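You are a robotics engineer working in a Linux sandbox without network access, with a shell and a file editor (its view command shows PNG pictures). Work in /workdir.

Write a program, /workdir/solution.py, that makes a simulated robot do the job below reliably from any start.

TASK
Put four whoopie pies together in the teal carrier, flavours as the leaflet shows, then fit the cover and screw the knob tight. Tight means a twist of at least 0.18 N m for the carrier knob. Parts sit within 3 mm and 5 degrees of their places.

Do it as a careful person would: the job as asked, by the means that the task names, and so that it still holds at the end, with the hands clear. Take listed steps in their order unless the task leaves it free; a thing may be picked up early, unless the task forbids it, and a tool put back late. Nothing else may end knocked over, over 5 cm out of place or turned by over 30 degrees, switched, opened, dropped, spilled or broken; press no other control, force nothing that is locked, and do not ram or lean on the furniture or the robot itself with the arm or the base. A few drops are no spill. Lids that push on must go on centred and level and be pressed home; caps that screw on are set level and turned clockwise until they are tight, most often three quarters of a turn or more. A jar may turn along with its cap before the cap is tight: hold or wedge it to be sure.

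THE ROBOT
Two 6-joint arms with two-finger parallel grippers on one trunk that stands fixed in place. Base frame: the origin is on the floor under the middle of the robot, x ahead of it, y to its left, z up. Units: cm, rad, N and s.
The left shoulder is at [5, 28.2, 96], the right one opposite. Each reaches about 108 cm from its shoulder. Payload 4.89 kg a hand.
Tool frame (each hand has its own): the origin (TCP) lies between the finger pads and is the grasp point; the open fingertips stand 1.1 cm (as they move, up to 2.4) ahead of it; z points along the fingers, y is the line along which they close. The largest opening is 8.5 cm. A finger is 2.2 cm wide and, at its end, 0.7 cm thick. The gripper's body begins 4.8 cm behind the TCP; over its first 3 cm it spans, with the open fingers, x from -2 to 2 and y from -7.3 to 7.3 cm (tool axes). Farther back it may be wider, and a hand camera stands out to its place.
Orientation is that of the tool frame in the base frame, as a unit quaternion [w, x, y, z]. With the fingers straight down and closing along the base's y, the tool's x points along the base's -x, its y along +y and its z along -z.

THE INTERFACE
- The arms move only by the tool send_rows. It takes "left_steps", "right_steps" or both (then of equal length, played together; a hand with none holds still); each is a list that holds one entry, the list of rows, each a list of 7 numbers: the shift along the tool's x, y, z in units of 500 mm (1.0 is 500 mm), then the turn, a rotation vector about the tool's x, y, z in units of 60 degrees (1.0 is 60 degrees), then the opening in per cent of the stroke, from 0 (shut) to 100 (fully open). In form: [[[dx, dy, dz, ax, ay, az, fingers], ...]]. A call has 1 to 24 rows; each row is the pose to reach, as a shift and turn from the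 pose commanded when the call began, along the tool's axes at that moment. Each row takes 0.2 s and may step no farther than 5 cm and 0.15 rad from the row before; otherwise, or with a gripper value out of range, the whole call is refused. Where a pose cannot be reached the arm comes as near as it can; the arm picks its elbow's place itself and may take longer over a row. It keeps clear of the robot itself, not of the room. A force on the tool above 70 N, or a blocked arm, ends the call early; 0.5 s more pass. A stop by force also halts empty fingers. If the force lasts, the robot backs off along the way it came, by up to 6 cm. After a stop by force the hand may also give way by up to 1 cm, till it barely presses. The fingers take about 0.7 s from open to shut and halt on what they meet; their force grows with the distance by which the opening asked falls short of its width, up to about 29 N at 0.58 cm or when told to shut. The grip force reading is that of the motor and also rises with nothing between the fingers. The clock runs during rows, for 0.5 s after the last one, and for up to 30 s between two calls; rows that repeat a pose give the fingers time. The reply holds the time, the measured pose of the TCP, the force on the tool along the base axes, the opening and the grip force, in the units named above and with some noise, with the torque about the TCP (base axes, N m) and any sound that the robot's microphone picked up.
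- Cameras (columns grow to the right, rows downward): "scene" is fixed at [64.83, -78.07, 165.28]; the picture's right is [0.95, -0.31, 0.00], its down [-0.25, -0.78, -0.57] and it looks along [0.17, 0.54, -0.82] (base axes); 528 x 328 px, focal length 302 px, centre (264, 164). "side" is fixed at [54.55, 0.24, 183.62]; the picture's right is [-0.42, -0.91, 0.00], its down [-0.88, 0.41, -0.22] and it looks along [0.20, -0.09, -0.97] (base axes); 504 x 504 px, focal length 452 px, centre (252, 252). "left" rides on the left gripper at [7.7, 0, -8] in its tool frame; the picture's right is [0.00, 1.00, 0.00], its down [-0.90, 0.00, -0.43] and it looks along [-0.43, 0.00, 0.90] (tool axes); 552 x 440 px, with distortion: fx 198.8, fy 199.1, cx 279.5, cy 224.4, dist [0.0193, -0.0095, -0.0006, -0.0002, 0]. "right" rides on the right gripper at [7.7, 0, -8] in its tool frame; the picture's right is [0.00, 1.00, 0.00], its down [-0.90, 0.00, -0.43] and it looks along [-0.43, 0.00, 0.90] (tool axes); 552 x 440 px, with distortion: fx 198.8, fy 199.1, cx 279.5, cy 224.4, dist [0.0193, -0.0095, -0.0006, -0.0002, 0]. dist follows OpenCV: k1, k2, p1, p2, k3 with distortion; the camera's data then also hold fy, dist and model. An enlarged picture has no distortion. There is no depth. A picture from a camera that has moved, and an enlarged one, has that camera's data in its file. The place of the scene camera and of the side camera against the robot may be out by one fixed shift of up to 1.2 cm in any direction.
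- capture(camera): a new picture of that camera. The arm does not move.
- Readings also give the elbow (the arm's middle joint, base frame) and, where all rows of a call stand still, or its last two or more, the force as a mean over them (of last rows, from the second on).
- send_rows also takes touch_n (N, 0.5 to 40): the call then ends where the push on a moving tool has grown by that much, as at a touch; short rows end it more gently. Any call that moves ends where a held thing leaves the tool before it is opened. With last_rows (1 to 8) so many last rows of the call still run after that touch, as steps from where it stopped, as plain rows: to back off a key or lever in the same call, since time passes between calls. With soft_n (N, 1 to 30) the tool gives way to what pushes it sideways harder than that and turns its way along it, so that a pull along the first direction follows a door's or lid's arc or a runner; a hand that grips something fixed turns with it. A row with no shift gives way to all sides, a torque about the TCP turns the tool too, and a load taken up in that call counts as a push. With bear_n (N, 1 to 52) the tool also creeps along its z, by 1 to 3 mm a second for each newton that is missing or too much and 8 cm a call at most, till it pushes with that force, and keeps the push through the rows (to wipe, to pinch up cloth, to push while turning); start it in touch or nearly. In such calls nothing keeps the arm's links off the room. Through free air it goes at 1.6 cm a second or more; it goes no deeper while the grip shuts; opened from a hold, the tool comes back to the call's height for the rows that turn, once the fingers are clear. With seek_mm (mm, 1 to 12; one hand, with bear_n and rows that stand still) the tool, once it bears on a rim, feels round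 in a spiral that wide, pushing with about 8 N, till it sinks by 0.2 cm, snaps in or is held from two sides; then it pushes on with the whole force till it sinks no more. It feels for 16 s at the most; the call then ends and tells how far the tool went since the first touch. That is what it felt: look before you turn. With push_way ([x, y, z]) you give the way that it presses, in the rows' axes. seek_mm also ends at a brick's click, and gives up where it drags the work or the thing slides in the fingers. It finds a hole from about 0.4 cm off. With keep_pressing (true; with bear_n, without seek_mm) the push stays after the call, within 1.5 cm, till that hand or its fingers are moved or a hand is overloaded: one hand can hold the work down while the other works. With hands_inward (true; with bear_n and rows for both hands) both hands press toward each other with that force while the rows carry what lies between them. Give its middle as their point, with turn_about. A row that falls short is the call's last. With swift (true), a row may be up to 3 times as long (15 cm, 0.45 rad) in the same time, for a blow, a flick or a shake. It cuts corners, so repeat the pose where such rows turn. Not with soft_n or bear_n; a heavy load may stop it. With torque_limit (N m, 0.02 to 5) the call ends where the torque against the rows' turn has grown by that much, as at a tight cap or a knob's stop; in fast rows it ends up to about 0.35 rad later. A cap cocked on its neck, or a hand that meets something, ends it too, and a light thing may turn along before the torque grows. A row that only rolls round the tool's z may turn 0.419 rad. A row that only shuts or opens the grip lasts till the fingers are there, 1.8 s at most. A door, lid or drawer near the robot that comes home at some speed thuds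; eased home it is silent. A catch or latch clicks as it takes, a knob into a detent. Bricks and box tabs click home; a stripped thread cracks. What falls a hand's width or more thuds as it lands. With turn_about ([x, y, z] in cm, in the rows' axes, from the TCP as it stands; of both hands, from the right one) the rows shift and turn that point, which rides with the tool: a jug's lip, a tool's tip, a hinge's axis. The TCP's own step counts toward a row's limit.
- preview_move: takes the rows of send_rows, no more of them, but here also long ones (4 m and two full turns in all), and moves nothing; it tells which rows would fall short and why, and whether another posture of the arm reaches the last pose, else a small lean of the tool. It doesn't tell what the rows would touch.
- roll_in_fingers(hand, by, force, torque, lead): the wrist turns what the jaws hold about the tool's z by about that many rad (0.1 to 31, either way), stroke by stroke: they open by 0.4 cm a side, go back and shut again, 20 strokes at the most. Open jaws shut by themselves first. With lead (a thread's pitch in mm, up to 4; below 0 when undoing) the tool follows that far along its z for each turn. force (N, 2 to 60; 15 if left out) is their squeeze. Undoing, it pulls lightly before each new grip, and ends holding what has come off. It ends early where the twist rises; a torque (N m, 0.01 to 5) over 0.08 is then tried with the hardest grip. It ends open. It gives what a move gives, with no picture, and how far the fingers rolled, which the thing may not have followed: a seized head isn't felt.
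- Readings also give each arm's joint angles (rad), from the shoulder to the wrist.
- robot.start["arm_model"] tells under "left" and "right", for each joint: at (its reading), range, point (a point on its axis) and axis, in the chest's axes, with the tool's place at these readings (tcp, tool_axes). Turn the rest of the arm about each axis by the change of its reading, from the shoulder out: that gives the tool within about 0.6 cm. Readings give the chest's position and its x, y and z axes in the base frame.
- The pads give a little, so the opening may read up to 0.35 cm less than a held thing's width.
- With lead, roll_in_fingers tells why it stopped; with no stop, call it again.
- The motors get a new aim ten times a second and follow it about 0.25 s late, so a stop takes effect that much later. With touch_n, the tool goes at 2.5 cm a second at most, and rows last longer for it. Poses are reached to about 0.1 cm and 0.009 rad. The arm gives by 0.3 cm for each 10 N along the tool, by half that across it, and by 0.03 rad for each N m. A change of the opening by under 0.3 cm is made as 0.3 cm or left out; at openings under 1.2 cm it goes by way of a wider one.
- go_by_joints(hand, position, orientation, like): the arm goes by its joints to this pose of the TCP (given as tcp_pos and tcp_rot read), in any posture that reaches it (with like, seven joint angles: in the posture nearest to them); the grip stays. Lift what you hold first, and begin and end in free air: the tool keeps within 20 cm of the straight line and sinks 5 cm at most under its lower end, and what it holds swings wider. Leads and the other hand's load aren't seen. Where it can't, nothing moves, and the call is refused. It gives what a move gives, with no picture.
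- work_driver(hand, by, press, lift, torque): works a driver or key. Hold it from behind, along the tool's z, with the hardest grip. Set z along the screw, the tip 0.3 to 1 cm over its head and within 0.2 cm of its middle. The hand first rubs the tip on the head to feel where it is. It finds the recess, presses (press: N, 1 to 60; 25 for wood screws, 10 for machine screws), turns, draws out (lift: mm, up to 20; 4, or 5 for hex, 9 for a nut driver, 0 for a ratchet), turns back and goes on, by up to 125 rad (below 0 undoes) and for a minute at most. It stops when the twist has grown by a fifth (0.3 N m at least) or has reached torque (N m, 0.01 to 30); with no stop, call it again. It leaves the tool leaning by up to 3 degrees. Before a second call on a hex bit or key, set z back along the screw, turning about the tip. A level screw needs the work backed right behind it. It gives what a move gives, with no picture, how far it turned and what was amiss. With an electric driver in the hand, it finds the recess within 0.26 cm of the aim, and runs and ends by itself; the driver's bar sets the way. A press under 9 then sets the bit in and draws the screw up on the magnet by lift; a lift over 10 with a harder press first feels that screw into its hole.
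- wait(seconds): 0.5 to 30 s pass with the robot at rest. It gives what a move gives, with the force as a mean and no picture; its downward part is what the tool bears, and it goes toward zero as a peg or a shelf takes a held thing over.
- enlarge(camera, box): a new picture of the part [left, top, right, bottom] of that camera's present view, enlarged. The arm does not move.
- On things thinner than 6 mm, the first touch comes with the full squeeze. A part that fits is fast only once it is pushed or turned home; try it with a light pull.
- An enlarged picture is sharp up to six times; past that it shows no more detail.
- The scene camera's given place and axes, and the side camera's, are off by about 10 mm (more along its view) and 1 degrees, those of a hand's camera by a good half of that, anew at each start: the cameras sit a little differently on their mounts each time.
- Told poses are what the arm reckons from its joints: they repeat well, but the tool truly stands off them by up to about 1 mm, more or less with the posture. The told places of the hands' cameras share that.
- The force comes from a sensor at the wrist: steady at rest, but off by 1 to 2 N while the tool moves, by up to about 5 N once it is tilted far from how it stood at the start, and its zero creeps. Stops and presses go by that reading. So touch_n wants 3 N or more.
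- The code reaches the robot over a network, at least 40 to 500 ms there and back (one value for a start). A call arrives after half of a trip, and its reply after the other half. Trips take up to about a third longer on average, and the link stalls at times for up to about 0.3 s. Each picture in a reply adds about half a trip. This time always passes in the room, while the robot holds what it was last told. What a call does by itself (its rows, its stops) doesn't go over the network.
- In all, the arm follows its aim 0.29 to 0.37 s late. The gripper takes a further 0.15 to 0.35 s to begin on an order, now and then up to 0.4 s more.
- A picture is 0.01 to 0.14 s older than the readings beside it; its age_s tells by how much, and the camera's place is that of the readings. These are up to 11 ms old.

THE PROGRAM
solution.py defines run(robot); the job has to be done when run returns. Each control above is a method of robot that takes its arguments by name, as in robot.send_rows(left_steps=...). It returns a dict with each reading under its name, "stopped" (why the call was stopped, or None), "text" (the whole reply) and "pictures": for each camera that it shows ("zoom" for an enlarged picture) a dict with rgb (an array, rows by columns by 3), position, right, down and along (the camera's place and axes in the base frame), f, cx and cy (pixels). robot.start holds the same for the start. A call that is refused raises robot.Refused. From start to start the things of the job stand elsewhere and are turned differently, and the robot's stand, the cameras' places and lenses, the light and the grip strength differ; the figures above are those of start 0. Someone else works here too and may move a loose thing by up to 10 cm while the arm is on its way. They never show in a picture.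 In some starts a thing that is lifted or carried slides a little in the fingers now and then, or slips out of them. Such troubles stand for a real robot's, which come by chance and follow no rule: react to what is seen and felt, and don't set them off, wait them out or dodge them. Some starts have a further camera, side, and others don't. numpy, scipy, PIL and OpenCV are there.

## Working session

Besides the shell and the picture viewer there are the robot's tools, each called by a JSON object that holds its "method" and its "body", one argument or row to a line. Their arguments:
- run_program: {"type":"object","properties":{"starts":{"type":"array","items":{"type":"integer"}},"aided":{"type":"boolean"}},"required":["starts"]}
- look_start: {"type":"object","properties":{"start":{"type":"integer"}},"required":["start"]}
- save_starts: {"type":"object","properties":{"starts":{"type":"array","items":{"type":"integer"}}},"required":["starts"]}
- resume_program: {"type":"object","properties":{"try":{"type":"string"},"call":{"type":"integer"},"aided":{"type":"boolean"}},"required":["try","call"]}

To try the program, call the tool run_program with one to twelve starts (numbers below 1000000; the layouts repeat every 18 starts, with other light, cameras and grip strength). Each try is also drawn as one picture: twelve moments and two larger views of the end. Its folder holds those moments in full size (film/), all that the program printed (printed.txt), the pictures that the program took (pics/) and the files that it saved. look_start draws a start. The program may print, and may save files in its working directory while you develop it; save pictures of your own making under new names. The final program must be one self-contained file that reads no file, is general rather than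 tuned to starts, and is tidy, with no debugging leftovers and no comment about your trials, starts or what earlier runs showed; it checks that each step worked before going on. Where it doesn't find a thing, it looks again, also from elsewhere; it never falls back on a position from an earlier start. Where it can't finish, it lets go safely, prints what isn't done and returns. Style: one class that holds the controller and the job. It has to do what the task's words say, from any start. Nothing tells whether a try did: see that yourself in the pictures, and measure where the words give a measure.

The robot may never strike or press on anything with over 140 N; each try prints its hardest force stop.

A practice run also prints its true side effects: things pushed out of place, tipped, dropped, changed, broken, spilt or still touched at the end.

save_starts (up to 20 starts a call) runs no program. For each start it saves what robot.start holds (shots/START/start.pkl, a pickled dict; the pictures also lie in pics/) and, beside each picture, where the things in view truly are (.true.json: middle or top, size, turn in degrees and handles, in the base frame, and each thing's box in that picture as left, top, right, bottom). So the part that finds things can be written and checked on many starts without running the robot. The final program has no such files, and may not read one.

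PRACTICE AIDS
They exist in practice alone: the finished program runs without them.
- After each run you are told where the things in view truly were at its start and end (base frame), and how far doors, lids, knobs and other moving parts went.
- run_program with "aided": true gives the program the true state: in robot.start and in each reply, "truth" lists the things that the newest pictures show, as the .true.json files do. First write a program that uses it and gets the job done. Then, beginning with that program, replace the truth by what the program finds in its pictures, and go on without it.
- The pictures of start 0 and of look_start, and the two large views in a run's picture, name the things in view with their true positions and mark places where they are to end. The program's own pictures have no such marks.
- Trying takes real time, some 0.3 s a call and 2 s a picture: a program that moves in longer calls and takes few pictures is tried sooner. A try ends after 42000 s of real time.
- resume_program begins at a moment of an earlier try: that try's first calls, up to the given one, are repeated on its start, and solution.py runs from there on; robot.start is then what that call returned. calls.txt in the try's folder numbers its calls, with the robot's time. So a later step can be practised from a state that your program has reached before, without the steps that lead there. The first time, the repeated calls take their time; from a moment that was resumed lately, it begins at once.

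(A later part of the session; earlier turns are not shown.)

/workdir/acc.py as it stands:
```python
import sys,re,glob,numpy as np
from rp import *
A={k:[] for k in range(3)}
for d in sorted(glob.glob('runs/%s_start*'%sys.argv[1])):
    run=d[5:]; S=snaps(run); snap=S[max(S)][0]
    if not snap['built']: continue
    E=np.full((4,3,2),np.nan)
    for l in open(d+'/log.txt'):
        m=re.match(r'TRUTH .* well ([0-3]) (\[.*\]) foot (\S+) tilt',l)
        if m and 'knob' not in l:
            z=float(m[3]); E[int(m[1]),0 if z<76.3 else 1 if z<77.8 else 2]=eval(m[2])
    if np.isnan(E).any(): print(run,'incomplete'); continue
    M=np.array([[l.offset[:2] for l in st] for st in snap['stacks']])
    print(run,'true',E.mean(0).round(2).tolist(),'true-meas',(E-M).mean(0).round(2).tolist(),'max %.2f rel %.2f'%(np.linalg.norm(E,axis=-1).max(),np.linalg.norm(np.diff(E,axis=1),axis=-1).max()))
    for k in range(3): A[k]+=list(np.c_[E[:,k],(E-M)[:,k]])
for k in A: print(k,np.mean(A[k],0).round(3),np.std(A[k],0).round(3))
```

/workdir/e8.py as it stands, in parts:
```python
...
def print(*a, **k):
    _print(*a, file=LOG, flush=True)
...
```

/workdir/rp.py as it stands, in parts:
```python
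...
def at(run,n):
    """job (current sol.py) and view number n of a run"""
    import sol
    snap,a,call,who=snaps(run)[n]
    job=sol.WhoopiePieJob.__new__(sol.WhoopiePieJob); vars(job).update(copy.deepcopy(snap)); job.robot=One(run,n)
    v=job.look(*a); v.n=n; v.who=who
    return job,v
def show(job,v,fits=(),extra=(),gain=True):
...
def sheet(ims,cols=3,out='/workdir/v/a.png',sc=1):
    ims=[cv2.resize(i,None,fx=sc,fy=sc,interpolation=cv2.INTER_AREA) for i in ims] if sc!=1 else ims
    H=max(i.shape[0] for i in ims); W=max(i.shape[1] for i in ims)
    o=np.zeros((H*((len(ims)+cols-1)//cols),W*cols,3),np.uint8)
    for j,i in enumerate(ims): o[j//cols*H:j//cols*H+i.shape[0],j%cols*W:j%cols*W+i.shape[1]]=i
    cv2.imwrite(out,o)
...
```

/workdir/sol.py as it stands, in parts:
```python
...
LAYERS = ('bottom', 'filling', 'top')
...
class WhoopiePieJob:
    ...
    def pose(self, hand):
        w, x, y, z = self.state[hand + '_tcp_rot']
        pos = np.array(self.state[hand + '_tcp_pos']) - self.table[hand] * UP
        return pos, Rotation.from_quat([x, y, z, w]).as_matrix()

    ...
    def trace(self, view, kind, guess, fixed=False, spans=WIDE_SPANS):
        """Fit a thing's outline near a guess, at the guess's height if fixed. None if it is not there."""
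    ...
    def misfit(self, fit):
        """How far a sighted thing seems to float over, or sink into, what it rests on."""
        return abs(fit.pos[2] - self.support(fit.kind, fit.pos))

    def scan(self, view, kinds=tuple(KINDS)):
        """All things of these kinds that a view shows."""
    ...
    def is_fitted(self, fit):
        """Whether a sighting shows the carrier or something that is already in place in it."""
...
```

{"method": "run_program", "body": {
  "starts": [68,69,70,71,72,73,74,75,76,77,78,79],
  "aided": true
}}

```text
start 68: the program ran to its end; ended at 1226 s after 506 calls; force stops 0; side effects: none; picture: runs/034_start68/film.png
truly, at the start (base frame, cm): pie carrier middle [77.2, -14.5, 78.8], turned -87.0 degrees; chocolate cake cap middle [74.6, 10.5, 75.3], turned 169.0 degrees; marshmallow filling middle [82.1, -31.6, 75.0], turned -89.0 degrees; chocolate cake cap middle [76.1, 18.9, 75.3], turned -101.0 degrees; red velvet cake cap middle [66.1, 12.1, 75.3], turned -151.0 degrees; marshmallow filling middle [65.5, -39.9, 75.0], turned -89.0 degrees; red velvet cake cap middle [84.6, 17.3, 75.3], turned -31.0 degrees; chocolate cake cap middle [77.7, 27.4, 75.3], turned -111.0 degrees; mint filling middle [65.3, -31.9, 75.0], turned -89.0 degrees; chocolate cake cap middle [69.3, 29.0, 75.3], turned 39.0 degrees; vanilla cake cap middle [67.7, 20.5, 75.3], turned -71.0 degrees; strawberry filling middle [73.6, -31.8, 75.0], turned -89.0 degrees; vanilla cake cap middle [83.0, 8.9, 75.3], turned 109.0 degrees; carrier cover middle [79.3, -48.0, 78.3], turned -89.0 degrees; carrier knob middle [86.2, 25.8, 75.9], turned -101.0 degrees; cake tray middle [76.1, 18.9, 74.5], turned -101.0 degrees
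truly, at the end (base frame, cm): pie carrier middle [77.2, -14.4, 78.8], turned -88.0 degrees; chocolate cake cap middle [81.6, -18.4, 76.3], turned 168.0 degrees; marshmallow filling middle [72.7, -10.3, 77.8], turned -135.0 degrees; chocolate cake cap middle [81.6, -18.5, 79.4], turned -145.0 degrees; red velvet cake cap middle [73.1, -18.7, 76.3], turned -151.0 degrees; marshmallow filling middle [73.1, -18.8, 77.8], turned -89.0 degrees; red velvet cake cap middle [73.2, -18.8, 79.4], turned -18.0 degrees; chocolate cake cap middle [72.7, -10.3, 76.3], turned -106.0 degrees; mint filling middle [81.6, -18.5, 77.8], turned -89.0 degrees; chocolate cake cap middle [72.8, -10.3, 79.4], turned 10.0 degrees; vanilla cake cap middle [81.3, -9.9, 76.3], turned -72.0 degrees; strawberry filling middle [81.3, -9.9, 77.8], turned -54.0 degrees; vanilla cake cap middle [81.3, -10.0, 79.4], turned 118.0 degrees; carrier cover middle [77.2, -14.4, 78.5], turned -89.0 degrees; carrier knob middle [77.2, -14.4, 83.9], turned -114.0 degrees; filling tray middle [75.8, -43.2, 74.5], turned -89.0 degrees
Done: four pies are in the carrier, the cover is on and the knob is tight.

start 69: the program ran to its end; ended at 1125 s after 549 calls; force stops 0; side effects: none; picture: runs/034_start69/film.png
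truly, at the start (base frame, cm): pie carrier middle [81.7, -13.4, 78.8], turned -91.0 degrees; chocolate cake cap middle [81.6, 6.3, 75.3], turned -173.0 degrees; marshmallow filling middle [80.6, -30.9, 75.0], turned -89.0 degrees; chocolate cake cap middle [80.6, 14.8, 75.3], turned -83.0 degrees; red velvet cake cap middle [73.1, 5.2, 75.3], turned -133.0 degrees; marshmallow filling middle [64.0, -39.2, 75.0], turned -89.0 degrees; red velvet cake cap middle [89.2, 15.8, 75.3], turned -13.0 degrees; chocolate cake cap middle [79.6, 23.3, 75.3], turned -93.0 degrees; mint filling middle [63.8, -31.3, 75.0], turned -89.0 degrees; chocolate cake cap middle [71.1, 22.3, 75.3], turned 57.0 degrees; vanilla cake cap middle [72.1, 13.8, 75.3], turned -53.0 degrees; strawberry filling middle [72.1, -31.1, 75.0], turned -89.0 degrees; vanilla cake cap middle [90.2, 7.3, 75.3], turned 127.0 degrees; carrier cover middle [77.9, -47.2, 78.3], turned -89.0 degrees; carrier knob middle [88.1, 24.4, 75.9], turned -83.0 degrees; cake tray middle [80.6, 14.8, 74.5], turned -83.0 degrees
truly, at the end (base frame, cm): pie carrier middle [81.8, -13.4, 78.8], turned -91.0 degrees; chocolate cake cap middle [85.9, -17.7, 76.3], turned -177.0 degrees; marshmallow filling middle [77.6, -9.0, 77.8], turned -135.0 degrees; chocolate cake cap middle [77.7, -9.0, 79.4], turned -113.0 degrees; red velvet cake cap middle [77.5, -17.6, 76.3], turned -134.0 degrees; marshmallow filling middle [77.5, -17.6, 77.8], turned -88.0 degrees; red velvet cake cap middle [77.5, -17.5, 79.4], turned -16.0 degrees; chocolate cake cap middle [77.6, -9.0, 76.3], turned -93.0 degrees; mint filling middle [85.9, -17.7, 77.8], turned -88.0 degrees; chocolate cake cap middle [85.8, -17.7, 79.4], turned 3.0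 degrees; vanilla cake cap middle [86.1, -9.1, 76.3], turned -53.0 degrees; strawberry filling middle [86.1, -9.2, 77.8], turned -69.0 degrees; vanilla cake cap middle [86.0, -9.2, 79.4], turned 127.0 degrees; carrier cover middle [81.8, -13.4, 78.5], turned -89.0 degrees; carrier knob middle [81.8, -13.4, 83.9], turned -91.0 degrees; filling tray middle [74.4, -42.5, 74.5], turned -89.0 degrees
Done: four pies are in the carrier, the cover is on and the knob is tight.

start 70: the program ran to its end; ended at 1376 s after 598 calls; force stops 0; side effects: none; picture: runs/034_start70/film.png
truly, at the start (base frame, cm): pie carrier middle [88.4, -7.9, 78.8], turned -91.0 degrees; chocolate cake cap middle [82.9, 13.2, 75.3], turned -173.0 degrees; marshmallow filling middle [89.8, -29.1, 75.0], turned -98.0 degrees; chocolate cake cap middle [81.8, 21.8, 75.3], turned -83.0 degrees; red velvet cake cap middle [74.4, 12.1, 75.3], turned -133.0 degrees; marshmallow filling middle [72.0, -34.6, 75.0], turned -98.0 degrees; red velvet cake cap middle [90.4, 22.8, 75.3], turned -13.0 degrees; chocolate cake cap middle [80.8, 30.3, 75.3], turned -93.0 degrees; mint filling middle [73.1, -26.6, 75.0], turned -98.0 degrees; chocolate cake cap middle [72.2, 29.2, 75.3], turned 57.0 degrees; vanilla cake cap middle [73.3, 20.7, 75.3], turned -53.0 degrees; strawberry filling middle [81.3, -27.8, 75.0], turned -98.0 degrees; vanilla cake cap middle [91.4, 14.3, 75.3], turned 127.0 degrees; carrier cover middle [84.3, -44.8, 78.3], turned -98.0 degrees; carrier knob middle [89.3, 31.4, 75.9], turned -83.0 degrees
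truly, at the end (base frame, cm): pie carrier middle [88.2, -7.9, 78.8], turned -91.0 degrees; chocolate cake cap middle [92.3, -12.3, 76.3], turned -178.0 degrees; marshmallow filling middle [84.1, -3.6, 77.8], turned -134.0 degrees; chocolate cake cap middle [84.0, -3.6, 79.4], turned -112.0 degrees; red velvet cake cap middle [83.8, -12.1, 76.3], turned -134.0 degrees; marshmallow filling middle [83.8, -12.1, 77.8], turned -93.0 degrees; red velvet cake cap middle [83.8, -12.0, 79.4], turned 8.0 degrees; chocolate cake cap middle [84.1, -3.6, 76.3], turned -93.0 degrees; mint filling middle [92.3, -12.3, 77.8], turned -110.0 degrees; chocolate cake cap middle [92.3, -12.3, 79.4], turned 57.0 degrees; vanilla cake cap middle [92.5, -3.8, 76.3], turned -42.0 degrees; strawberry filling middle [92.4, -3.9, 77.8], turned -54.0 degrees; vanilla cake cap middle [92.4, -3.9, 79.4], turned -166.0 degrees; carrier cover middle [88.1, -7.9, 78.5], turned -98.0 degrees; carrier knob middle [88.2, -7.9, 83.9], turned -90.0 degrees; filling tray middle [81.7, -39.5, 74.5], turned -98.0 degrees
Done: four pies are in the carrier, the cover is on and the knob is tight.

start 71: the program ran to its end; ended at 1224 s after 567 calls; force stops 0; side effects: none; picture: runs/034_start71/film.png
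truly, at the start (base frame, cm): pie carrier middle [83.0, -10.9, 78.8], turned -98.0 degrees; chocolate cake cap middle [81.3, 10.4, 75.3], turned 179.0 degrees; marshmallow filling middle [87.6, -33.8, 75.0], turned -90.0 degrees; chocolate cake cap middle [81.4, 19.0, 75.3], turned -91.0 degrees; red velvet cake cap middle [72.7, 10.6, 75.3], turned -141.0 degrees; marshmallow filling middle [70.7, -41.6, 75.0], turned -90.0 degrees; red velvet cake cap middle [90.0, 18.8, 75.3], turned -21.0 degrees; chocolate cake cap middle [81.6, 27.6, 75.3], turned -101.0 degrees; mint filling middle [70.8, -33.6, 75.0], turned -90.0 degrees; chocolate cake cap middle [73.0, 27.8, 75.3], turned 49.0 degrees; vanilla cake cap middle [72.8, 19.2, 75.3], turned -61.0 degrees; strawberry filling middle [79.1, -33.7, 75.0], turned -90.0 degrees; vanilla cake cap middle [89.9, 10.2, 75.3], turned 119.0 degrees; carrier cover middle [84.4, -50.0, 78.3], turned -90.0 degrees; carrier knob middle [90.2, 27.4, 75.9], turned -91.0 degrees; cake tray middle [81.4, 19.0, 74.5], turned -91.0 degrees
truly, at the end (base frame, cm): pie carrier middle [83.0, -10.9, 78.8], turned -98.0 degrees; chocolate cake cap middle [86.7, -15.8, 76.3], turned 171.0 degrees; marshmallow filling middle [79.4, -6.1, 77.8], turned -137.0 degrees; chocolate cake cap middle [79.5, -6.1, 79.4], turned -132.0 degrees; red velvet cake cap middle [78.1, -14.4, 76.3], turned -136.0 degrees; marshmallow filling middle [78.1, -14.5, 77.8], turned -90.0 degrees; red velvet cake cap middle [78.0, -14.5, 79.4], turned -16.0 degrees; chocolate cake cap middle [79.4, -6.1, 76.3], turned -109.0 degrees; mint filling middle [86.6, -15.8, 77.8], turned -96.0 degrees; chocolate cake cap middle [86.5, -15.7, 79.4], turned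 7.0 degrees; vanilla cake cap middle [87.8, -7.3, 76.3], turned -62.0 degrees; strawberry filling middle [87.8, -7.3, 77.8], turned -56.0 degrees; vanilla cake cap middle [87.8, -7.3, 79.4], turned 118.0 degrees; carrier cover middle [82.9, -10.9, 78.5], turned -103.0 degrees; carrier knob middle [83.0, -10.9, 83.9], turned -101.0 degrees; filling tray middle [81.0, -45.2, 74.5], turned -90.0 degrees
Done: four pies are in the carrier, the cover is on and the knob is tight.

start 72: the program ran to its end; ended at 1304 s after 575 calls; force stops 0; side effects: none; picture: runs/034_start72/film.png
truly, at the start (base frame, cm): pie carrier middle [88.3, -14.3, 78.8], turned -91.0 degrees; chocolate cake cap middle [86.5, 8.5, 75.3], turned -162.0 degrees; marshmallow filling middle [87.4, -36.5, 75.0], turned -77.0 degrees; chocolate cake cap middle [83.8, 16.6, 75.3], turned -72.0 degrees; red velvet cake cap middle [78.3, 5.7, 75.3], turned -122.0 degrees; marshmallow filling middle [72.7, -48.0, 75.0], turned -77.0 degrees; red velvet cake cap middle [91.9, 19.3, 75.3], turned -2.0 degrees; chocolate cake cap middle [81.0, 24.8, 75.3], turned -82.0 degrees; mint filling middle [71.0, -40.2, 75.0], turned -77.0 degrees; chocolate cake cap middle [72.9, 22.1, 75.3], turned 68.0 degrees; vanilla cake cap middle [75.6, 13.9, 75.3], turned -42.0 degrees; strawberry filling middle [79.1, -38.4, 75.0], turned -77.0 degrees; vanilla cake cap middle [94.6, 11.2, 75.3], turned 138.0 degrees; carrier cover middle [87.9, -53.1, 78.3], turned -77.0 degrees; carrier knob middle [89.2, 27.5, 75.9], turned -72.0 degrees; cake tray middle [83.8, 16.6, 74.5], turned -72.0 degrees
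truly, at the end (base frame, cm): pie carrier middle [88.3, -14.3, 78.8], turned -90.0 degrees; chocolate cake cap middle [92.4, -18.7, 76.3], turned -163.0 degrees; marshmallow filling middle [84.1, -10.0, 77.8], turned -27.0 degrees; chocolate cake cap middle [84.1, -10.1, 79.4], turned -103.0 degrees; red velvet cake cap middle [84.0, -18.6, 76.3], turned -121.0 degrees; marshmallow filling middle [84.0, -18.6, 77.8], turned -82.0 degrees; red velvet cake cap middle [84.0, -18.6, 79.4], turned 4.0 degrees; chocolate cake cap middle [84.2, -10.0, 76.3], turned -79.0 degrees; mint filling middle [92.4, -18.7, 77.8], turned -52.0 degrees; chocolate cake cap middle [92.4, -18.6, 79.4], turned 34.0 degrees; vanilla cake cap middle [92.5, -10.2, 76.3], turned -37.0 degrees; strawberry filling middle [92.6, -10.1, 77.8], turned -58.0 degrees; vanilla cake cap middle [92.6, -10.1, 79.4], turned 142.0 degrees; carrier cover middle [88.2, -14.4, 78.5], turned -77.0 degrees; carrier knob middle [88.3, -14.3, 83.9], turned -90.0 degrees; filling tray middle [83.5, -49.1, 74.5], turned -77.0 degrees
Done: four pies are in the carrier, the cover is on and the knob is tight.

start 73: the program ran to its end; ended at 872 s after 482 calls; force stops 0; side effects: none; picture: runs/034_start73/film.png
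truly, at the start (base frame, cm): pie carrier middle [84.8, -7.7, 78.8], turned -96.0 degrees; chocolate cake cap middle [74.5, 14.4, 75.3], turned 174.0 degrees; marshmallow filling middle [85.7, -30.2, 75.0], turned -97.0 degrees; chocolate cake cap middle [75.4, 23.0, 75.3], turned -96.0 degrees; red velvet cake cap middle [65.9, 15.4, 75.3], turned -146.0 degrees; marshmallow filling middle [68.1, -36.3, 75.0], turned -97.0 degrees; red velvet cake cap middle [84.0, 22.0, 75.3], turned -26.0 degrees; chocolate cake cap middle [76.3, 31.5, 75.3], turned -106.0 degrees; mint filling middle [69.0, -28.3, 75.0], turned -97.0 degrees; chocolate cake cap middle [67.8, 32.5, 75.3], turned 44.0 degrees; vanilla cake cap middle [66.9, 23.9, 75.3], turned -66.0 degrees; strawberry filling middle [77.2, -29.3, 75.0], turned -97.0 degrees; vanilla cake cap middle [83.0, 13.5, 75.3], turned 114.0 degrees; carrier cover middle [80.7, -46.1, 78.3], turned -97.0 degrees; carrier knob middle [84.9, 30.6, 75.9], turned -96.0 degrees; cake tray middle [75.4, 23.0, 74.5], turned -96.0 degrees
truly, at the end (base frame, cm): pie carrier middle [84.8, -7.7, 78.8], turned -96.0 degrees; chocolate cake cap middle [88.6, -12.3, 76.3], turned 168.0 degrees; marshmallow filling middle [81.1, -3.0, 77.8], turned -138.0 degrees; chocolate cake cap middle [75.4, 23.0, 75.3], turned -96.0 degrees; red velvet cake cap middle [80.3, -11.4, 76.3], turned -142.0 degrees; marshmallow filling middle [80.3, -11.5, 77.8], turned -93.0 degrees; red velvet cake cap middle [80.0, -11.4, 79.4], turned -21.0 degrees; chocolate cake cap middle [81.1, -3.1, 76.3], turned -110.0 degrees; mint filling middle [88.5, -12.2, 77.8], turned -102.0 degrees; chocolate cake cap middle [67.8, 32.5, 75.3], turned 44.0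 degrees; vanilla cake cap middle [89.4, -4.0, 76.3], turned -67.0 degrees; strawberry filling middle [89.4, -3.9, 77.8], turned -37.0 degrees; vanilla cake cap middle [83.0, 13.5, 75.3], turned 114.0 degrees; carrier cover middle [80.7, -46.1, 78.3], turned -97.0 degrees; carrier knob middle [84.9, 30.6, 75.9], turned -96.0 degrees; filling tray middle [77.9, -40.9, 74.5], turned -97.0 degrees
Stopped: no red velvet top can be found. Not done: 5 of the 12 pie layers, the cover, the knob.

start 74: the program ran to its end; ended at 1162 s after 514 calls; force stops 0; side effects: none; picture: runs/034_start74/film.png
truly, at the start (base frame, cm): pie carrier middle [83.5, -11.4, 78.8], turned 83.0 degrees; chocolate cake cap middle [74.8, 9.9, 75.3], turned 169.0 degrees; marshmallow filling middle [81.5, -35.7, 75.0], turned -79.0 degrees; chocolate cake cap middle [76.4, 18.4, 75.3], turned -101.0 degrees; red velvet cake cap middle [66.3, 11.5, 75.3], turned -151.0 degrees; marshmallow filling middle [66.5, -46.7, 75.0], turned -79.0 degrees; red velvet cake cap middle [84.8, 16.8, 75.3], turned -31.0 degrees; chocolate cake cap middle [77.9, 26.8, 75.3], turned -111.0 degrees; mint filling middle [65.0, -38.8, 75.0], turned -79.0 degrees; chocolate cake cap middle [69.5, 28.4, 75.3], turned 39.0 degrees; vanilla cake cap middle [67.9, 20.0, 75.3], turned -71.0 degrees; strawberry filling middle [73.2, -37.3, 75.0], turned -79.0 degrees; vanilla cake cap middle [83.2, 8.3, 75.3], turned 109.0 degrees; carrier cover middle [81.5, -52.3, 78.3], turned -79.0 degrees; carrier knob middle [86.4, 25.2, 75.9], turned -101.0 degrees; cake tray middle [76.4, 18.4, 74.5], turned -101.0 degrees
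truly, at the end (base frame, cm): pie carrier middle [75.3, -10.8, 78.8], turned 83.0 degrees; chocolate cake cap middle [78.9, -15.5, 76.3], turned 163.0 degrees; marshmallow filling middle [71.7, -6.2, 77.8], turned -29.0 degrees; chocolate cake cap middle [79.0, -15.5, 79.4], turned -146.0 degrees; red velvet cake cap middle [70.6, -14.5, 76.3], turned -151.0 degrees; marshmallow filling middle [70.6, -14.5, 77.8], turned -79.0 degrees; red velvet cake cap middle [70.6, -14.5, 79.4], turned -45.0 degrees; chocolate cake cap middle [71.7, -6.1, 76.3], turned -114.0 degrees; mint filling middle [78.9, -15.5, 77.8], turned -84.0 degrees; chocolate cake cap middle [71.7, -6.2, 79.4], turned 0.0 degrees; vanilla cake cap middle [80.0, -7.2, 76.3], turned -72.0 degrees; strawberry filling middle [80.0, -7.3, 77.8], turned -59.0 degrees; vanilla cake cap middle [80.0, -7.2, 79.4], turned 109.0 degrees; carrier cover middle [75.3, -10.9, 78.5], turned -84.0 degrees; carrier knob middle [75.3, -10.8, 83.9], turned -110.0 degrees; filling tray middle [77.3, -48.2, 74.5], turned -79.0 degrees
Done: four pies are in the carrier, the cover is on and the knob is tight.

start 75: the program ran to its end; ended at 1209 s after 552 calls; force stops 0; side effects: none; picture: runs/034_start75/film.png
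truly, at the start (base frame, cm): pie carrier middle [82.8, -12.9, 78.8], turned -79.0 degrees; chocolate cake cap middle [82.4, 10.2, 75.3], turned -176.0 degrees; marshmallow filling middle [91.6, -37.7, 75.0], turned -97.0 degrees; chocolate cake cap middle [81.8, 18.8, 75.3], turned -86.0 degrees; red velvet cake cap middle [73.8, 9.6, 75.3], turned -136.0 degrees; marshmallow filling middle [74.0, -43.7, 75.0], turned -97.0 degrees; red velvet cake cap middle [90.3, 19.5, 75.3], turned -16.0 degrees; chocolate cake cap middle [81.1, 27.4, 75.3], turned -96.0 degrees; mint filling middle [74.9, -35.7, 75.0], turned -97.0 degrees; chocolate cake cap middle [72.5, 26.7, 75.3], turned 54.0 degrees; vanilla cake cap middle [73.2, 18.2, 75.3], turned -56.0 degrees; strawberry filling middle [83.2, -36.7, 75.0], turned -97.0 degrees; vanilla cake cap middle [91.0, 10.9, 75.3], turned 124.0 degrees; carrier cover middle [86.7, -53.5, 78.3], turned -97.0 degrees; carrier knob middle [89.7, 28.1, 75.9], turned -86.0 degrees; cake tray middle [81.8, 18.8, 74.5], turned -86.0 degrees
truly, at the end (base frame, cm): pie carrier middle [82.8, -12.9, 78.8], turned -79.0 degrees; chocolate cake cap middle [87.8, -16.2, 76.3], turned -85.0 degrees; marshmallow filling middle [77.8, -9.6, 77.8], turned -133.0 degrees; chocolate cake cap middle [77.8, -9.5, 79.4], turned -105.0 degrees; red velvet cake cap middle [79.4, -17.9, 76.3], turned -125.0 degrees; marshmallow filling middle [79.5, -17.9, 77.8], turned -81.0 degrees; red velvet cake cap middle [79.4, -17.9, 79.4], turned 15.0 degrees; chocolate cake cap middle [77.8, -9.6, 76.3], turned -87.0 degrees; mint filling middle [87.9, -16.3, 77.8], turned -97.0 degrees; chocolate cake cap middle [87.9, -16.3, 79.4], turned 33.0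 degrees; vanilla cake cap middle [86.2, -7.9, 76.3], turned -40.0 degrees; strawberry filling middle [86.1, -7.9, 77.8], turned -41.0 degrees; vanilla cake cap middle [86.1, -7.8, 79.4], turned 134.0 degrees; carrier cover middle [82.8, -12.9, 78.5], turned -87.0 degrees; carrier knob middle [82.8, -12.9, 83.9], turned -94.0 degrees; filling tray middle [83.8, -48.4, 74.5], turned -97.0 degrees
Done: four pies are in the carrier, the cover is on and the knob is tight.

start 76: the program ran to its end; ended at 1310 s after 619 calls; force stops 0; side effects: none; picture: runs/034_start76/film.png
truly, at the start (base frame, cm): pie carrier middle [88.1, -12.2, 78.8], turned -101.0 degrees; chocolate cake cap middle [81.3, 10.6, 75.3], turned 173.0 degrees; marshmallow filling middle [93.0, -32.4, 75.0], turned -94.0 degrees; chocolate cake cap middle [82.3, 19.2, 75.3], turned -97.0 degrees; red velvet cake cap middle [72.7, 11.7, 75.3], turned -147.0 degrees; marshmallow filling middle [75.7, -39.3, 75.0], turned -94.0 degrees; red velvet cake cap middle [90.8, 18.1, 75.3], turned -27.0 degrees; chocolate cake cap middle [83.4, 27.7, 75.3], turned -107.0 degrees; mint filling middle [76.3, -31.3, 75.0], turned -94.0 degrees; chocolate cake cap middle [74.8, 28.8, 75.3], turned 43.0 degrees; vanilla cake cap middle [73.8, 20.2, 75.3], turned -67.0 degrees; strawberry filling middle [84.5, -31.9, 75.0], turned -94.0 degrees; vanilla cake cap middle [89.8, 9.6, 75.3], turned 113.0 degrees; carrier cover middle [88.8, -48.5, 78.3], turned -94.0 degrees; carrier knob middle [91.9, 26.7, 75.9], turned -97.0 degrees
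truly, at the end (base frame, cm): pie carrier middle [88.0, -12.2, 78.8], turned -101.0 degrees; chocolate cake cap middle [91.3, -17.0, 76.3], turned -113.0 degrees; marshmallow filling middle [84.6, -7.2, 77.8], turned -105.0 degrees; chocolate cake cap middle [91.3, -17.1, 79.4], turned -138.0 degrees; red velvet cake cap middle [83.0, -15.6, 76.3], turned -147.0 degrees; marshmallow filling middle [82.9, -15.5, 77.8], turned -95.0 degrees; red velvet cake cap middle [82.9, -15.6, 79.4], turned -21.0 degrees; chocolate cake cap middle [84.6, -7.3, 76.3], turned -115.0 degrees; mint filling middle [91.4, -17.1, 77.8], turned -111.0 degrees; chocolate cake cap middle [84.7, -7.3, 79.4], turned 5.0 degrees; vanilla cake cap middle [93.0, -8.9, 76.3], turned -68.0 degrees; strawberry filling middle [92.9, -8.9, 77.8], turned -94.0 degrees; vanilla cake cap middle [93.0, -8.8, 79.4], turned 111.0 degrees; carrier cover middle [88.0, -12.2, 78.5], turned -104.0 degrees; carrier knob middle [88.0, -12.2, 83.9], turned -112.0 degrees; filling tray middle [85.8, -43.5, 74.5], turned -94.0 degrees
Done: four pies are in the carrier, the cover is on and the knob is tight.

start 77: the program ran to its end; ended at 1049 s after 473 calls; force stops 0; side effects: none; picture: runs/034_start77/film.png
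truly, at the start (base frame, cm): pie carrier middle [81.0, -13.7, 78.8], turned -89.0 degrees; chocolate cake cap middle [77.9, 4.1, 75.3], turned -180.0 degrees; marshmallow filling middle [81.9, -31.7, 75.0], turned -84.0 degrees; chocolate cake cap middle [77.8, 12.7, 75.3], turned -90.0 degrees; red velvet cake cap middle [69.3, 4.0, 75.3], turned -140.0 degrees; marshmallow filling middle [66.0, -41.4, 75.0], turned -84.0 degrees; red velvet cake cap middle [86.4, 12.7, 75.3], turned -20.0 degrees; chocolate cake cap middle [77.8, 21.3, 75.3], turned -100.0 degrees; mint filling middle [65.2, -33.4, 75.0], turned -84.0 degrees; chocolate cake cap middle [69.2, 21.2, 75.3], turned 50.0 degrees; vanilla cake cap middle [69.2, 12.6, 75.3], turned -60.0 degrees; strawberry filling middle [73.4, -32.6, 75.0], turned -84.0 degrees; vanilla cake cap middle [86.5, 4.1, 75.3], turned 120.0 degrees; carrier cover middle [80.5, -48.2, 78.3], turned -84.0 degrees; carrier knob middle [86.4, 21.3, 75.9], turned -90.0 degrees; cake tray middle [77.8, 12.7, 74.5], turned -90.0 degrees
truly, at the end (base frame, cm): pie carrier middle [81.0, -13.6, 78.8], turned -89.0 degrees; chocolate cake cap middle [85.3, -17.7, 76.3], turned -174.0 degrees; marshmallow filling middle [76.6, -9.5, 77.8], turned -134.0 degrees; chocolate cake cap middle [76.7, -9.4, 79.4], turned -115.0 degrees; red velvet cake cap middle [76.9, -18.0, 76.3], turned -139.0 degrees; marshmallow filling middle [76.9, -18.0, 77.8], turned -83.0 degrees; red velvet cake cap middle [76.9, -18.0, 79.4], turned -18.0 degrees; chocolate cake cap middle [76.7, -9.4, 76.3], turned -102.0 degrees; mint filling middle [85.4, -17.7, 77.8], turned -83.0 degrees; chocolate cake cap middle [85.4, -17.8, 79.4], turned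 20.0 degrees; vanilla cake cap middle [85.1, -9.4, 76.3], turned -60.0 degrees; strawberry filling middle [85.1, -9.3, 77.8], turned -58.0 degrees; vanilla cake cap middle [85.0, -9.3, 79.4], turned 130.0 degrees; carrier cover middle [81.0, -13.7, 78.5], turned -83.0 degrees; carrier knob middle [81.0, -13.6, 83.9], turned -102.0 degrees; filling tray middle [76.7, -43.8, 74.5], turned -84.0 degrees
Done: four pies are in the carrier, the cover is on and the knob is tight.

start 78: the program ran to its end; ended at 1257 s after 519 calls; force stops 0; side effects: none; picture: runs/034_start78/film.png
truly, at the start (base frame, cm): pie carrier middle [90.1, -17.4, 78.8], turned -100.0 degrees; chocolate cake cap middle [83.6, 9.2, 75.3], turned -166.0 degrees; marshmallow filling middle [91.6, -37.3, 75.0], turned -89.0 degrees; chocolate cake cap middle [81.5, 17.5, 75.3], turned -76.0 degrees; red velvet cake cap middle [75.2, 7.1, 75.3], turned -126.0 degrees; marshmallow filling middle [74.9, -45.7, 75.0], turned -89.0 degrees; red velvet cake cap middle [89.9, 19.6, 75.3], turned -6.0 degrees; chocolate cake cap middle [79.5, 25.9, 75.3], turned -86.0 degrees; mint filling middle [74.8, -37.7, 75.0], turned -89.0 degrees; chocolate cake cap middle [71.1, 23.9, 75.3], turned 64.0 degrees; vanilla cake cap middle [73.2, 15.5, 75.3], turned -46.0 degrees; strawberry filling middle [83.1, -37.5, 75.0], turned -89.0 degrees; vanilla cake cap middle [91.9, 11.2, 75.3], turned 134.0 degrees; carrier cover middle [88.8, -53.7, 78.3], turned -89.0 degrees; carrier knob middle [87.8, 27.9, 75.9], turned -76.0 degrees
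truly, at the end (base frame, cm): pie carrier middle [90.1, -17.4, 78.8], turned -100.0 degrees; chocolate cake cap middle [93.5, -22.2, 76.3], turned -96.0 degrees; marshmallow filling middle [86.6, -12.5, 77.8], turned -144.0 degrees; chocolate cake cap middle [86.7, -12.6, 79.4], turned -115.0 degrees; red velvet cake cap middle [85.2, -20.7, 76.3], turned -132.0 degrees; marshmallow filling middle [85.2, -20.8, 77.8], turned -89.0 degrees; red velvet cake cap middle [85.1, -20.8, 79.4], turned 4.0 degrees; chocolate cake cap middle [86.7, -12.5, 76.3], turned -96.0 degrees; mint filling middle [93.5, -22.2, 77.8], turned -99.0 degrees; chocolate cake cap middle [93.4, -22.3, 79.4], turned 13.0 degrees; vanilla cake cap middle [95.0, -13.9, 76.3], turned -51.0 degrees; strawberry filling middle [95.0, -13.9, 77.8], turned -59.0 degrees; vanilla cake cap middle [95.0, -13.9, 79.4], turned 135.0 degrees; carrier cover middle [90.0, -17.3, 78.5], turned -98.0 degrees; carrier knob middle [90.1, -17.4, 83.9], turned -84.0 degrees; filling tray middle [85.3, -49.0, 74.5], turned -89.0 degrees
Done: four pies are in the carrier, the cover is on and the knob is tight.

start 79: the program ran to its end; ended at 1128 s after 514 calls; force stops 0; side effects: none; picture: runs/034_start79/film.png
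truly, at the start (base frame, cm): pie carrier middle [80.7, -16.7, 78.8], turned -96.0 degrees; chocolate cake cap middle [80.5, 6.5, 75.3], turned -169.0 degrees; marshmallow filling middle [85.5, -35.5, 75.0], turned -91.0 degrees; chocolate cake cap middle [78.9, 14.9, 75.3], turned -79.0 degrees; red velvet cake cap middle [72.1, 4.9, 75.3], turned -129.0 degrees; marshmallow filling middle [68.5, -43.1, 75.0], turned -91.0 degrees; red velvet cake cap middle [87.4, 16.5, 75.3], turned -9.0 degrees; chocolate cake cap middle [77.3, 23.4, 75.3], turned -89.0 degrees; mint filling middle [68.7, -35.1, 75.0], turned -91.0 degrees; chocolate cake cap middle [68.9, 21.8, 75.3], turned 61.0 degrees; vanilla cake cap middle [70.5, 13.3, 75.3], turned -49.0 degrees; strawberry filling middle [77.0, -35.3, 75.0], turned -91.0 degrees; vanilla cake cap middle [89.0, 8.1, 75.3], turned 131.0 degrees; carrier cover middle [82.0, -51.7, 78.3], turned -91.0 degrees; carrier knob middle [85.8, 25.0, 75.9], turned -79.0 degrees; cake tray middle [78.9, 14.9, 74.5], turned -79.0 degrees
truly, at the end (base frame, cm): pie carrier middle [80.7, -16.6, 78.8], turned -96.0 degrees; chocolate cake cap middle [84.4, -21.3, 76.3], turned -173.0 degrees; marshmallow filling middle [76.9, -12.0, 77.8], turned -136.0 degrees; chocolate cake cap middle [77.0, -12.0, 79.4], turned -108.0 degrees; red velvet cake cap middle [76.0, -20.3, 76.3], turned -130.0 degrees; marshmallow filling middle [76.0, -20.4, 77.8], turned -91.0 degrees; red velvet cake cap middle [75.9, -20.4, 79.4], turned -19.0 degrees; chocolate cake cap middle [76.9, -12.0, 76.3], turned -87.0 degrees; mint filling middle [84.4, -21.2, 77.8], turned -96.0 degrees; chocolate cake cap middle [84.5, -21.2, 79.4], turned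 26.0 degrees; vanilla cake cap middle [85.4, -12.7, 76.3], turned -48.0 degrees; strawberry filling middle [85.4, -12.8, 77.8], turned -56.0 degrees; vanilla cake cap middle [85.4, -12.8, 79.4], turned 132.0 degrees; carrier cover middle [80.7, -16.6, 78.5], turned -97.0 degrees; carrier knob middle [80.7, -16.6, 83.9], turned -96.0 degrees; filling tray middle [78.7, -46.9, 74.5], turned -91.0 degrees
Done: four pies are in the carrier, the cover is on and the knob is tight.
```

```bash
cd /workdir && awk '/add_layer/{n++} n>=8' runs/034_start73/log.txt | sed "s/{'right.*//; s/the force on the tool changed by as much as was asked; the c//" | cut -c1-170 | head -130
```

```text
add_layer 3 t 429.00
 pick right <filling white [85.59, -30.24, 0.4] t=1> filling 0 t 429.00
  sight_part -> right <filling white [85.65, -30.18, 0.4] t=2> filling 13.00 = view66
  sight_part -> right <filling white [85.67, -30.17, 0.4] t=2> filling 5.00 = view67
  sight_load -> view68 = True [-0.08, 0.0, 2.41] 4.60 1.00
 pick -> = True [-0.08, 0.0, 2.41] 4.60 1.00 yaw35 lean-0
 sight_load -> view69 = True [-0.06, -0.0, 2.41] 4.60 0.80
 sight_carrier -> view69 = <carrier teal [84.85, -7.66, -0.01] q=1.00 s=0.63> d [0.04, -0.01, -0.01]
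 sight_load -> view70 = True [-0.08, 0.0, 2.41] 4.60 0.50
 sight_carrier -> view70 = <carrier teal [84.88, -7.67, 0.0] q=0.99 s=0.44> d [0.02, -0.01, 0.0]
 release -> = <filling white [81.13, -3.03, 3.3] t=2>
 inspect [3] t 467.70
  sight_carrier -> view71 = <carrier teal [84.86, -7.67, -0.02] q=1.00 s=0.72> d [-0.02, 0.01, -0.02]
  measure_layer -> view71 3 = [-0.01, -0.02, 0.0]
 inspect -> = True
inspect t 467.70
 sight_carrier -> view72 = <carrier teal [84.81, -7.69, 0.01] q=1.00 s=0.86> d [-0.05, -0.02, 0.01]
 measure_layer -> view72 0 = [0.12, -0.01, 0.0]
 measure_layer -> view72 1 = [-0.04, 0.0, 0.0]
 measure_layer -> view72 2 = [-0.12, 0.1, 0.0]
 measure_layer -> view72 3 = [-0.01, -0.03, 0.0]
 sight_carrier -> view73 = <carrier teal [84.8, -7.69, 0.01] q=1.00 s=0.88> d [-0.01, -0.0, 0.01]
 measure_layer -> view73 2 = [-0.13, 0.12, 0.0]
inspect -> = True
add_layer 0 t 472.90
 find_relay_spot -> <top red velvet [84.06, 22.03, 0.4] t=1> top = [66.32, 15.77, 0.4]
 pick left <top red velvet [84.06, 22.03, 0.4] t=1> top 0 t 478.80
  sight_part -> left <top red velvet [84.03, 22.06, 0.4] t=2> top 13.00 = view75
  sight_part -> left <top red velvet [84.02, 22.06, 0.4] t=2> top 5.00 = view76
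 pick -> = True [-0.06, 0.0, 2.35] 5.04 1.10 yaw0 lean-0
 put_down [66.32, 15.77, 0.4] t 499.90
  sight_load -> view77 = True [-0.13, 0.0, 2.35] 5.04 1.00
  release -> = <top red velvet [66.34, 15.81, 0.4] t=2>
 recover t 513.90
 pick right <top red velvet [66.34, 15.81, 0.4] t=2> top 0 t 513.90
  sight_part -> right <top red velvet [66.2, 15.87, 0.4] t=2> top 13.00 = view78
  sight_part -> right <top red velvet [66.21, 15.87, 0.4] t=2> top 5.00 = view79
  sight_load -> view80 = True [-0.01, 0.0, 2.27] 4.99 0.90
 pick -> = True [-0.01, 0.0, 2.27] 4.99 0.90 yaw0 lean0
 sight_load -> view81 = True [-0.19, 0.0, 2.63] 4.99 0.90
 sight_carrier -> view81 = <carrier teal [84.84, -7.65, -0.03] q=1.00 s=0.61> d [0.04, 0.05, -0.03]
 sight_load -> view82 = True [-0.23, 0.0, 2.63] 4.99 0.50
 sight_carrier -> view82 = <carrier teal [84.87, -7.64, 0.0] q=0.98 s=0.47> d [0.03, 0.0, 0.0]
 release -> = <top red velvet [80.24, -11.41, 4.54] t=2>
 inspect [0] t 555.50
  sight_carrier -> view83 = <carrier teal [84.83, -7.66, -0.02] q=0.99 s=0.75> d [-0.04, -0.01, -0.02]
  measure_layer -> view83 0 = [-0.14, 0.01, 0.0]
  sight_carrier -> view84 = <carrier teal [84.82, -7.71, 0.02] q=1.00 s=0.87> d [-0.01, -0.05, 0.02]
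  measure_layer -> view84 0 = [-0.11, 0.02, 0.0]
  sight_carrier -> view85 = <carrier teal [84.82, -7.66, 0.03] q=1.00 s=0.82> d [-0.01, 0.05, 0.03]
  measure_layer -> view85 0 = [-0.12, 0.01, 0.0]
  sight_carrier -> view86 = <carrier teal [84.83, -7.7, 0.02] q=1.00 s=0.90> d [0.01, -0.04, 0.02]
  measure_layer -> view86 0 = [-0.13, 0.03, 0.0]
 inspect -> = False
inspect t 566.70
 sight_carrier -> view87 = <carrier teal [84.8, -7.66, 0.01] q=1.00 s=0.86> d [-0.02, 0.05, 0.01]
 measure_layer -> view87 0 = None
 measure_layer -> view87 1 = [-0.04, -0.0, 0.0]
 measure_layer -> view87 2 = [-0.12, 0.1, 0.0]
 measure_layer -> view87 3 = [-0.01, -0.03, 0.0]
 sight_carrier -> view88 = <carrier teal [84.83, -7.69, 0.02] q=1.00 s=0.87> d [0.03, -0.03, 0.02]
 measure_layer -> view88 0 = None
 measure_layer -> view88 2 = [-0.12, 0.11, 0.0]
 sight_carrier -> view89 = <carrier teal [84.8, -7.67, 0.03] q=0.97 s=0.89> d [-0.02, 0.02, 0.03]
 measure_layer -> view89 0 = None
 sight_carrier -> view90 = <carrier teal [84.83, -7.7, 0.03] q=1.00 s=0.89> d [0.02, -0.03, 0.03]
 measure_layer -> view90 0 = None
inspect -> = False
add_layer 0 t 582.00
 pick right <top red velvet [80.04, -11.43, 4.5] t=1> top 0 t 582.00
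  sight_part -> right <top red velvet [80.04, -11.43, 4.5] t=1> top 13.00 = None
 pick -> = False
 recover t 586.10
  survey 0 top red velvet t 588.10
   inspect t 588.10
    sight_carrier -> view92 = <carrier teal [84.81, -7.7, 0.0] q=1.00 s=0.86> d [-0.01, -0.0, 0.0]
    measure_layer -> view92 0 = None
    measure_layer -> view92 1 = [-0.04, 0.01, 0.0]
    measure_layer -> view92 2 = [-0.11, 0.1, 0.0]
    measure_layer -> view92 3 = [-0.01, -0.02, 0.0]
    sight_carrier -> view93 = <carrier teal [84.82, -7.68, 0.01] q=1.00 s=0.88> d [0.01, 0.02, 0.01]
    measure_layer -> view93 0 = None
    sight_carrier -> view94 = <carrier teal [84.8, -7.66, 0.01] q=0.96 s=0.89> d [-0.03, 0.02, 0.01]
    measure_layer -> view94 0 = None
    sight_carrier -> view95 = <carrier teal [84.82, -7.68, 0.02] q=1.00 s=0.89> d [0.02, -0.02, 0.02]
    measure_layer -> view95 0 = None
   inspect -> = False
  survey -> = None <cover teal [80.72, -46.07, 0.4] t=1>
   <top chocolate [67.88, 32.5, 0.4] t=1>
   <top chocolate [75.48, 22.99, 0.4] t=1>
   <top vanilla [83.09, 13.48, 0.4] t=1>
   <knob white [85.01, 30.52, 0.4] t=1>
   <top red velvet [80.03, -11.43, 4.5] t=1> 
 inspect t 622.90
  sight_carrier -> view102 = <carrier teal [84.79, -7.66, 0.02] q=1.00 s=0.86> d [-0.03, 0.02, 0.02]
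  measure_layer -> view102 0 = None
  measure_layer -> view102 1 = [-0.05, 0.0, 0.0]
  measure_layer -> view102 2 = [-0.12, 0.1, 0.0]
  measure_layer -> view102 3 = [-0.01, -0.03, 0.0]
  sight_carrier -> view103 = <carrier teal [84.84, -7.68, 0.03] q=1.00 s=0.88> d [0.05, -0.02, 0.03]
  measure_layer -> view103 0 = None
  measure_layer -> view103 2 = [-0.13, 0.11, 0.0]
  sight_carrier -> view104 = <carrier teal [84.81, -7.66, 0.02] q=0.96 s=0.89> d [-0.03, 0.01, 0.02]
  measure_layer -> view104 0 = None
  sight_carrier -> view105 = <carrier teal [84.81, -7.68, 0.03] q=1.00 s=0.89> d [-0.0, -0.02, 0.03]
  measure_layer -> view105 0 = None
 inspect -> = False
 pick right <top red velvet [80.03, -11.43, 4.5] t=1> top 0 t 647.60
  sight_part -> right <top red velvet [80.03, -11.43, 4.5] t=1> top 13.00 = None
 pick -> = False
 recover t 651.70
  survey 0 top red velvet t 653.70
   inspect t 653.70
    sight_carrier -> view107 = <carrier teal [84.8, -7.69, 0.0] q=1.00 s=0.86> d [-0.01, -0.01, 0.0]
    measure_layer -> view107 0 = None
    measure_layer -> view107 1 = [-0.04, -0.0, 0.0]
    measure_layer -> view107 2 = [-0.11, 0.09, 0.0]
    measure_layer -> view107 3 = [-0.01, -0.03, 0.0]
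    sight_carrier -> view108 = <carrier teal [84.83, -7.67, 0.05] q=1.00 s=0.88> d [0.03, 0.02, 0.05]
    measure_layer -> view108 0 = None
    sight_carrier -> view109 = <carrier teal [84.8, -7.69, 0.02] q=0.96 s=0.89> d [-0.03, -0.02, 0.02]
    measure_layer -> view109 0 = None
    sight_carrier -> view110 = <carrier teal [84.8, -7.66, 0.02] q=1.00 s=0.88> d [-0.0, 0.03, 0.02]
    measure_layer -> view110 0 = None
   inspect -> = False
  survey -> = None <cover teal [80.73, -46.07, 0.4] t=1>
   <top chocolate [67.88, 32.49, 0.4] t=1>
   <top chocolate [75.47, 22.98, 0.4] t=1>
   <top vanilla [83.08, 13.46, 0.4] t=1>
   <knob white [85.0, 30.53, 0.4] t=1>
```

```bash
cd /workdir && python3 acc.py 034 | cut -c1-200 | sed 's/true \[.*true-meas/tm/'
```

```text
034_start68 tm [[-0.01, 0.04], [-0.03, 0.02], [-0.02, 0.02]] max 0.11 rel 0.10
034_start69 tm [[-0.02, 0.04], [-0.03, 0.04], [-0.05, 0.05]] max 0.17 rel 0.10
034_start70 tm [[-0.04, -0.0], [-0.06, -0.07], [-0.08, -0.01]] max 0.21 rel 0.14
034_start71 tm [[-0.03, 0.01], [-0.04, -0.01], [-0.04, 0.0]] max 0.21 rel 0.14
034_start72 tm [[0.0, -0.07], [-0.02, -0.06], [-0.04, -0.05]] max 0.21 rel 0.14
034_start74 tm [[-0.01, -0.01], [-0.0, -0.05], [0.01, -0.04]] max 0.19 rel 0.10
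034_start75 tm [[0.0, 0.02], [0.01, 0.01], [0.0, 0.04]] max 0.14 rel 0.14
034_start76 tm [[-0.0, -0.03], [-0.05, 0.0], [-0.04, -0.03]] max 0.18 rel 0.14
034_start77 tm [[0.01, -0.02], [0.0, -0.02], [-0.0, -0.03]] max 0.17 rel 0.14
034_start78 tm [[-0.03, 0.06], [-0.05, 0.03], [-0.03, 0.02]] max 0.14 rel 0.14
034_start79 tm [[-0.02, 0.01], [-0.04, -0.02], [-0.04, -0.01]] max 0.14 rel 0.10
0 [-0.014  0.005 -0.013  0.005] [0.058 0.081 0.037 0.049]
1 [-0.02  -0.014 -0.026 -0.01 ] [0.064 0.069 0.042 0.051]
2 [-0.02  -0.009 -0.03  -0.004] [0.085 0.059 0.047 0.045]
```

```bash
cd /workdir && cat > q.py <<'EOF'
from rp import *
import sol,time
from sol import *
run='034_start73'; ims=[]
for n in (91,106):
    job,v=at(run,n); part=[p for p in job.loose if p.colour=='red velvet'][0]
    print(n,part,job.pose('right')[0],job.state['right_finger_gap'],[(l.kind,l.offset.round(2)) for l in job.stacks[0]])
    fits=job.scan(v,LAYERS+('knob','cover'))
    for f in fits: print('  ',f.kind,f.colour,f.pos.round(2),round(f.quality,2),round(f.share,2),job.is_fitted(f),job.misfit(f))
    f=job.trace(v,'top',part.pos,fixed=True); print('  trace',f and (f.colour,f.pos,f.quality,f.share))
    ims.append(show(job,v,fits+[f]))
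sheet(ims,2)
EOF
python3 q.py
```

```text
91 namespace(kind='top', colour='red velvet', pos=array([ 80.03634017, -11.43260648,   4.5       ]), trust=1, askew=False) [ 79.98       -11.35        12.84446341] 6.39 [('bottom', array([0.14, 0.04, 0.  ])), ('filling', array([ 0.12, -0.01,  0.  ]))]
   filling mint [ 88.44 -12.18   3.26] 0.88 1.0 True 0.05826721630547027
   filling white [80.93 -3.1   3.36] 1.0 1.0 True 0.16256057186084094
  trace ('red velvet', array([ 80.03020716, -11.42272958,   4.5       ]), np.float64(0.71875), np.float64(1.0))
106 namespace(kind='top', colour='red velvet', pos=array([ 80.03032049, -11.42832689,   4.5       ]), trust=1, askew=False) [ 79.95       -11.39        12.89446341] 6.39 [('bottom', array([0.14, 0.04, 0.  ])), ('filling', array([ 0.12, -0.01,  0.  ]))]
   filling mint [ 88.4  -12.22   3.28] 0.98 1.0 True 0.07566607216270738
   filling white [80.95 -3.1   3.37] 0.99 1.0 True 0.16732030995760194
  trace ('red velvet', array([ 80.05232748, -11.42975654,   4.5       ]), np.float64(0.7291666666666666), np.float64(1.0))
```

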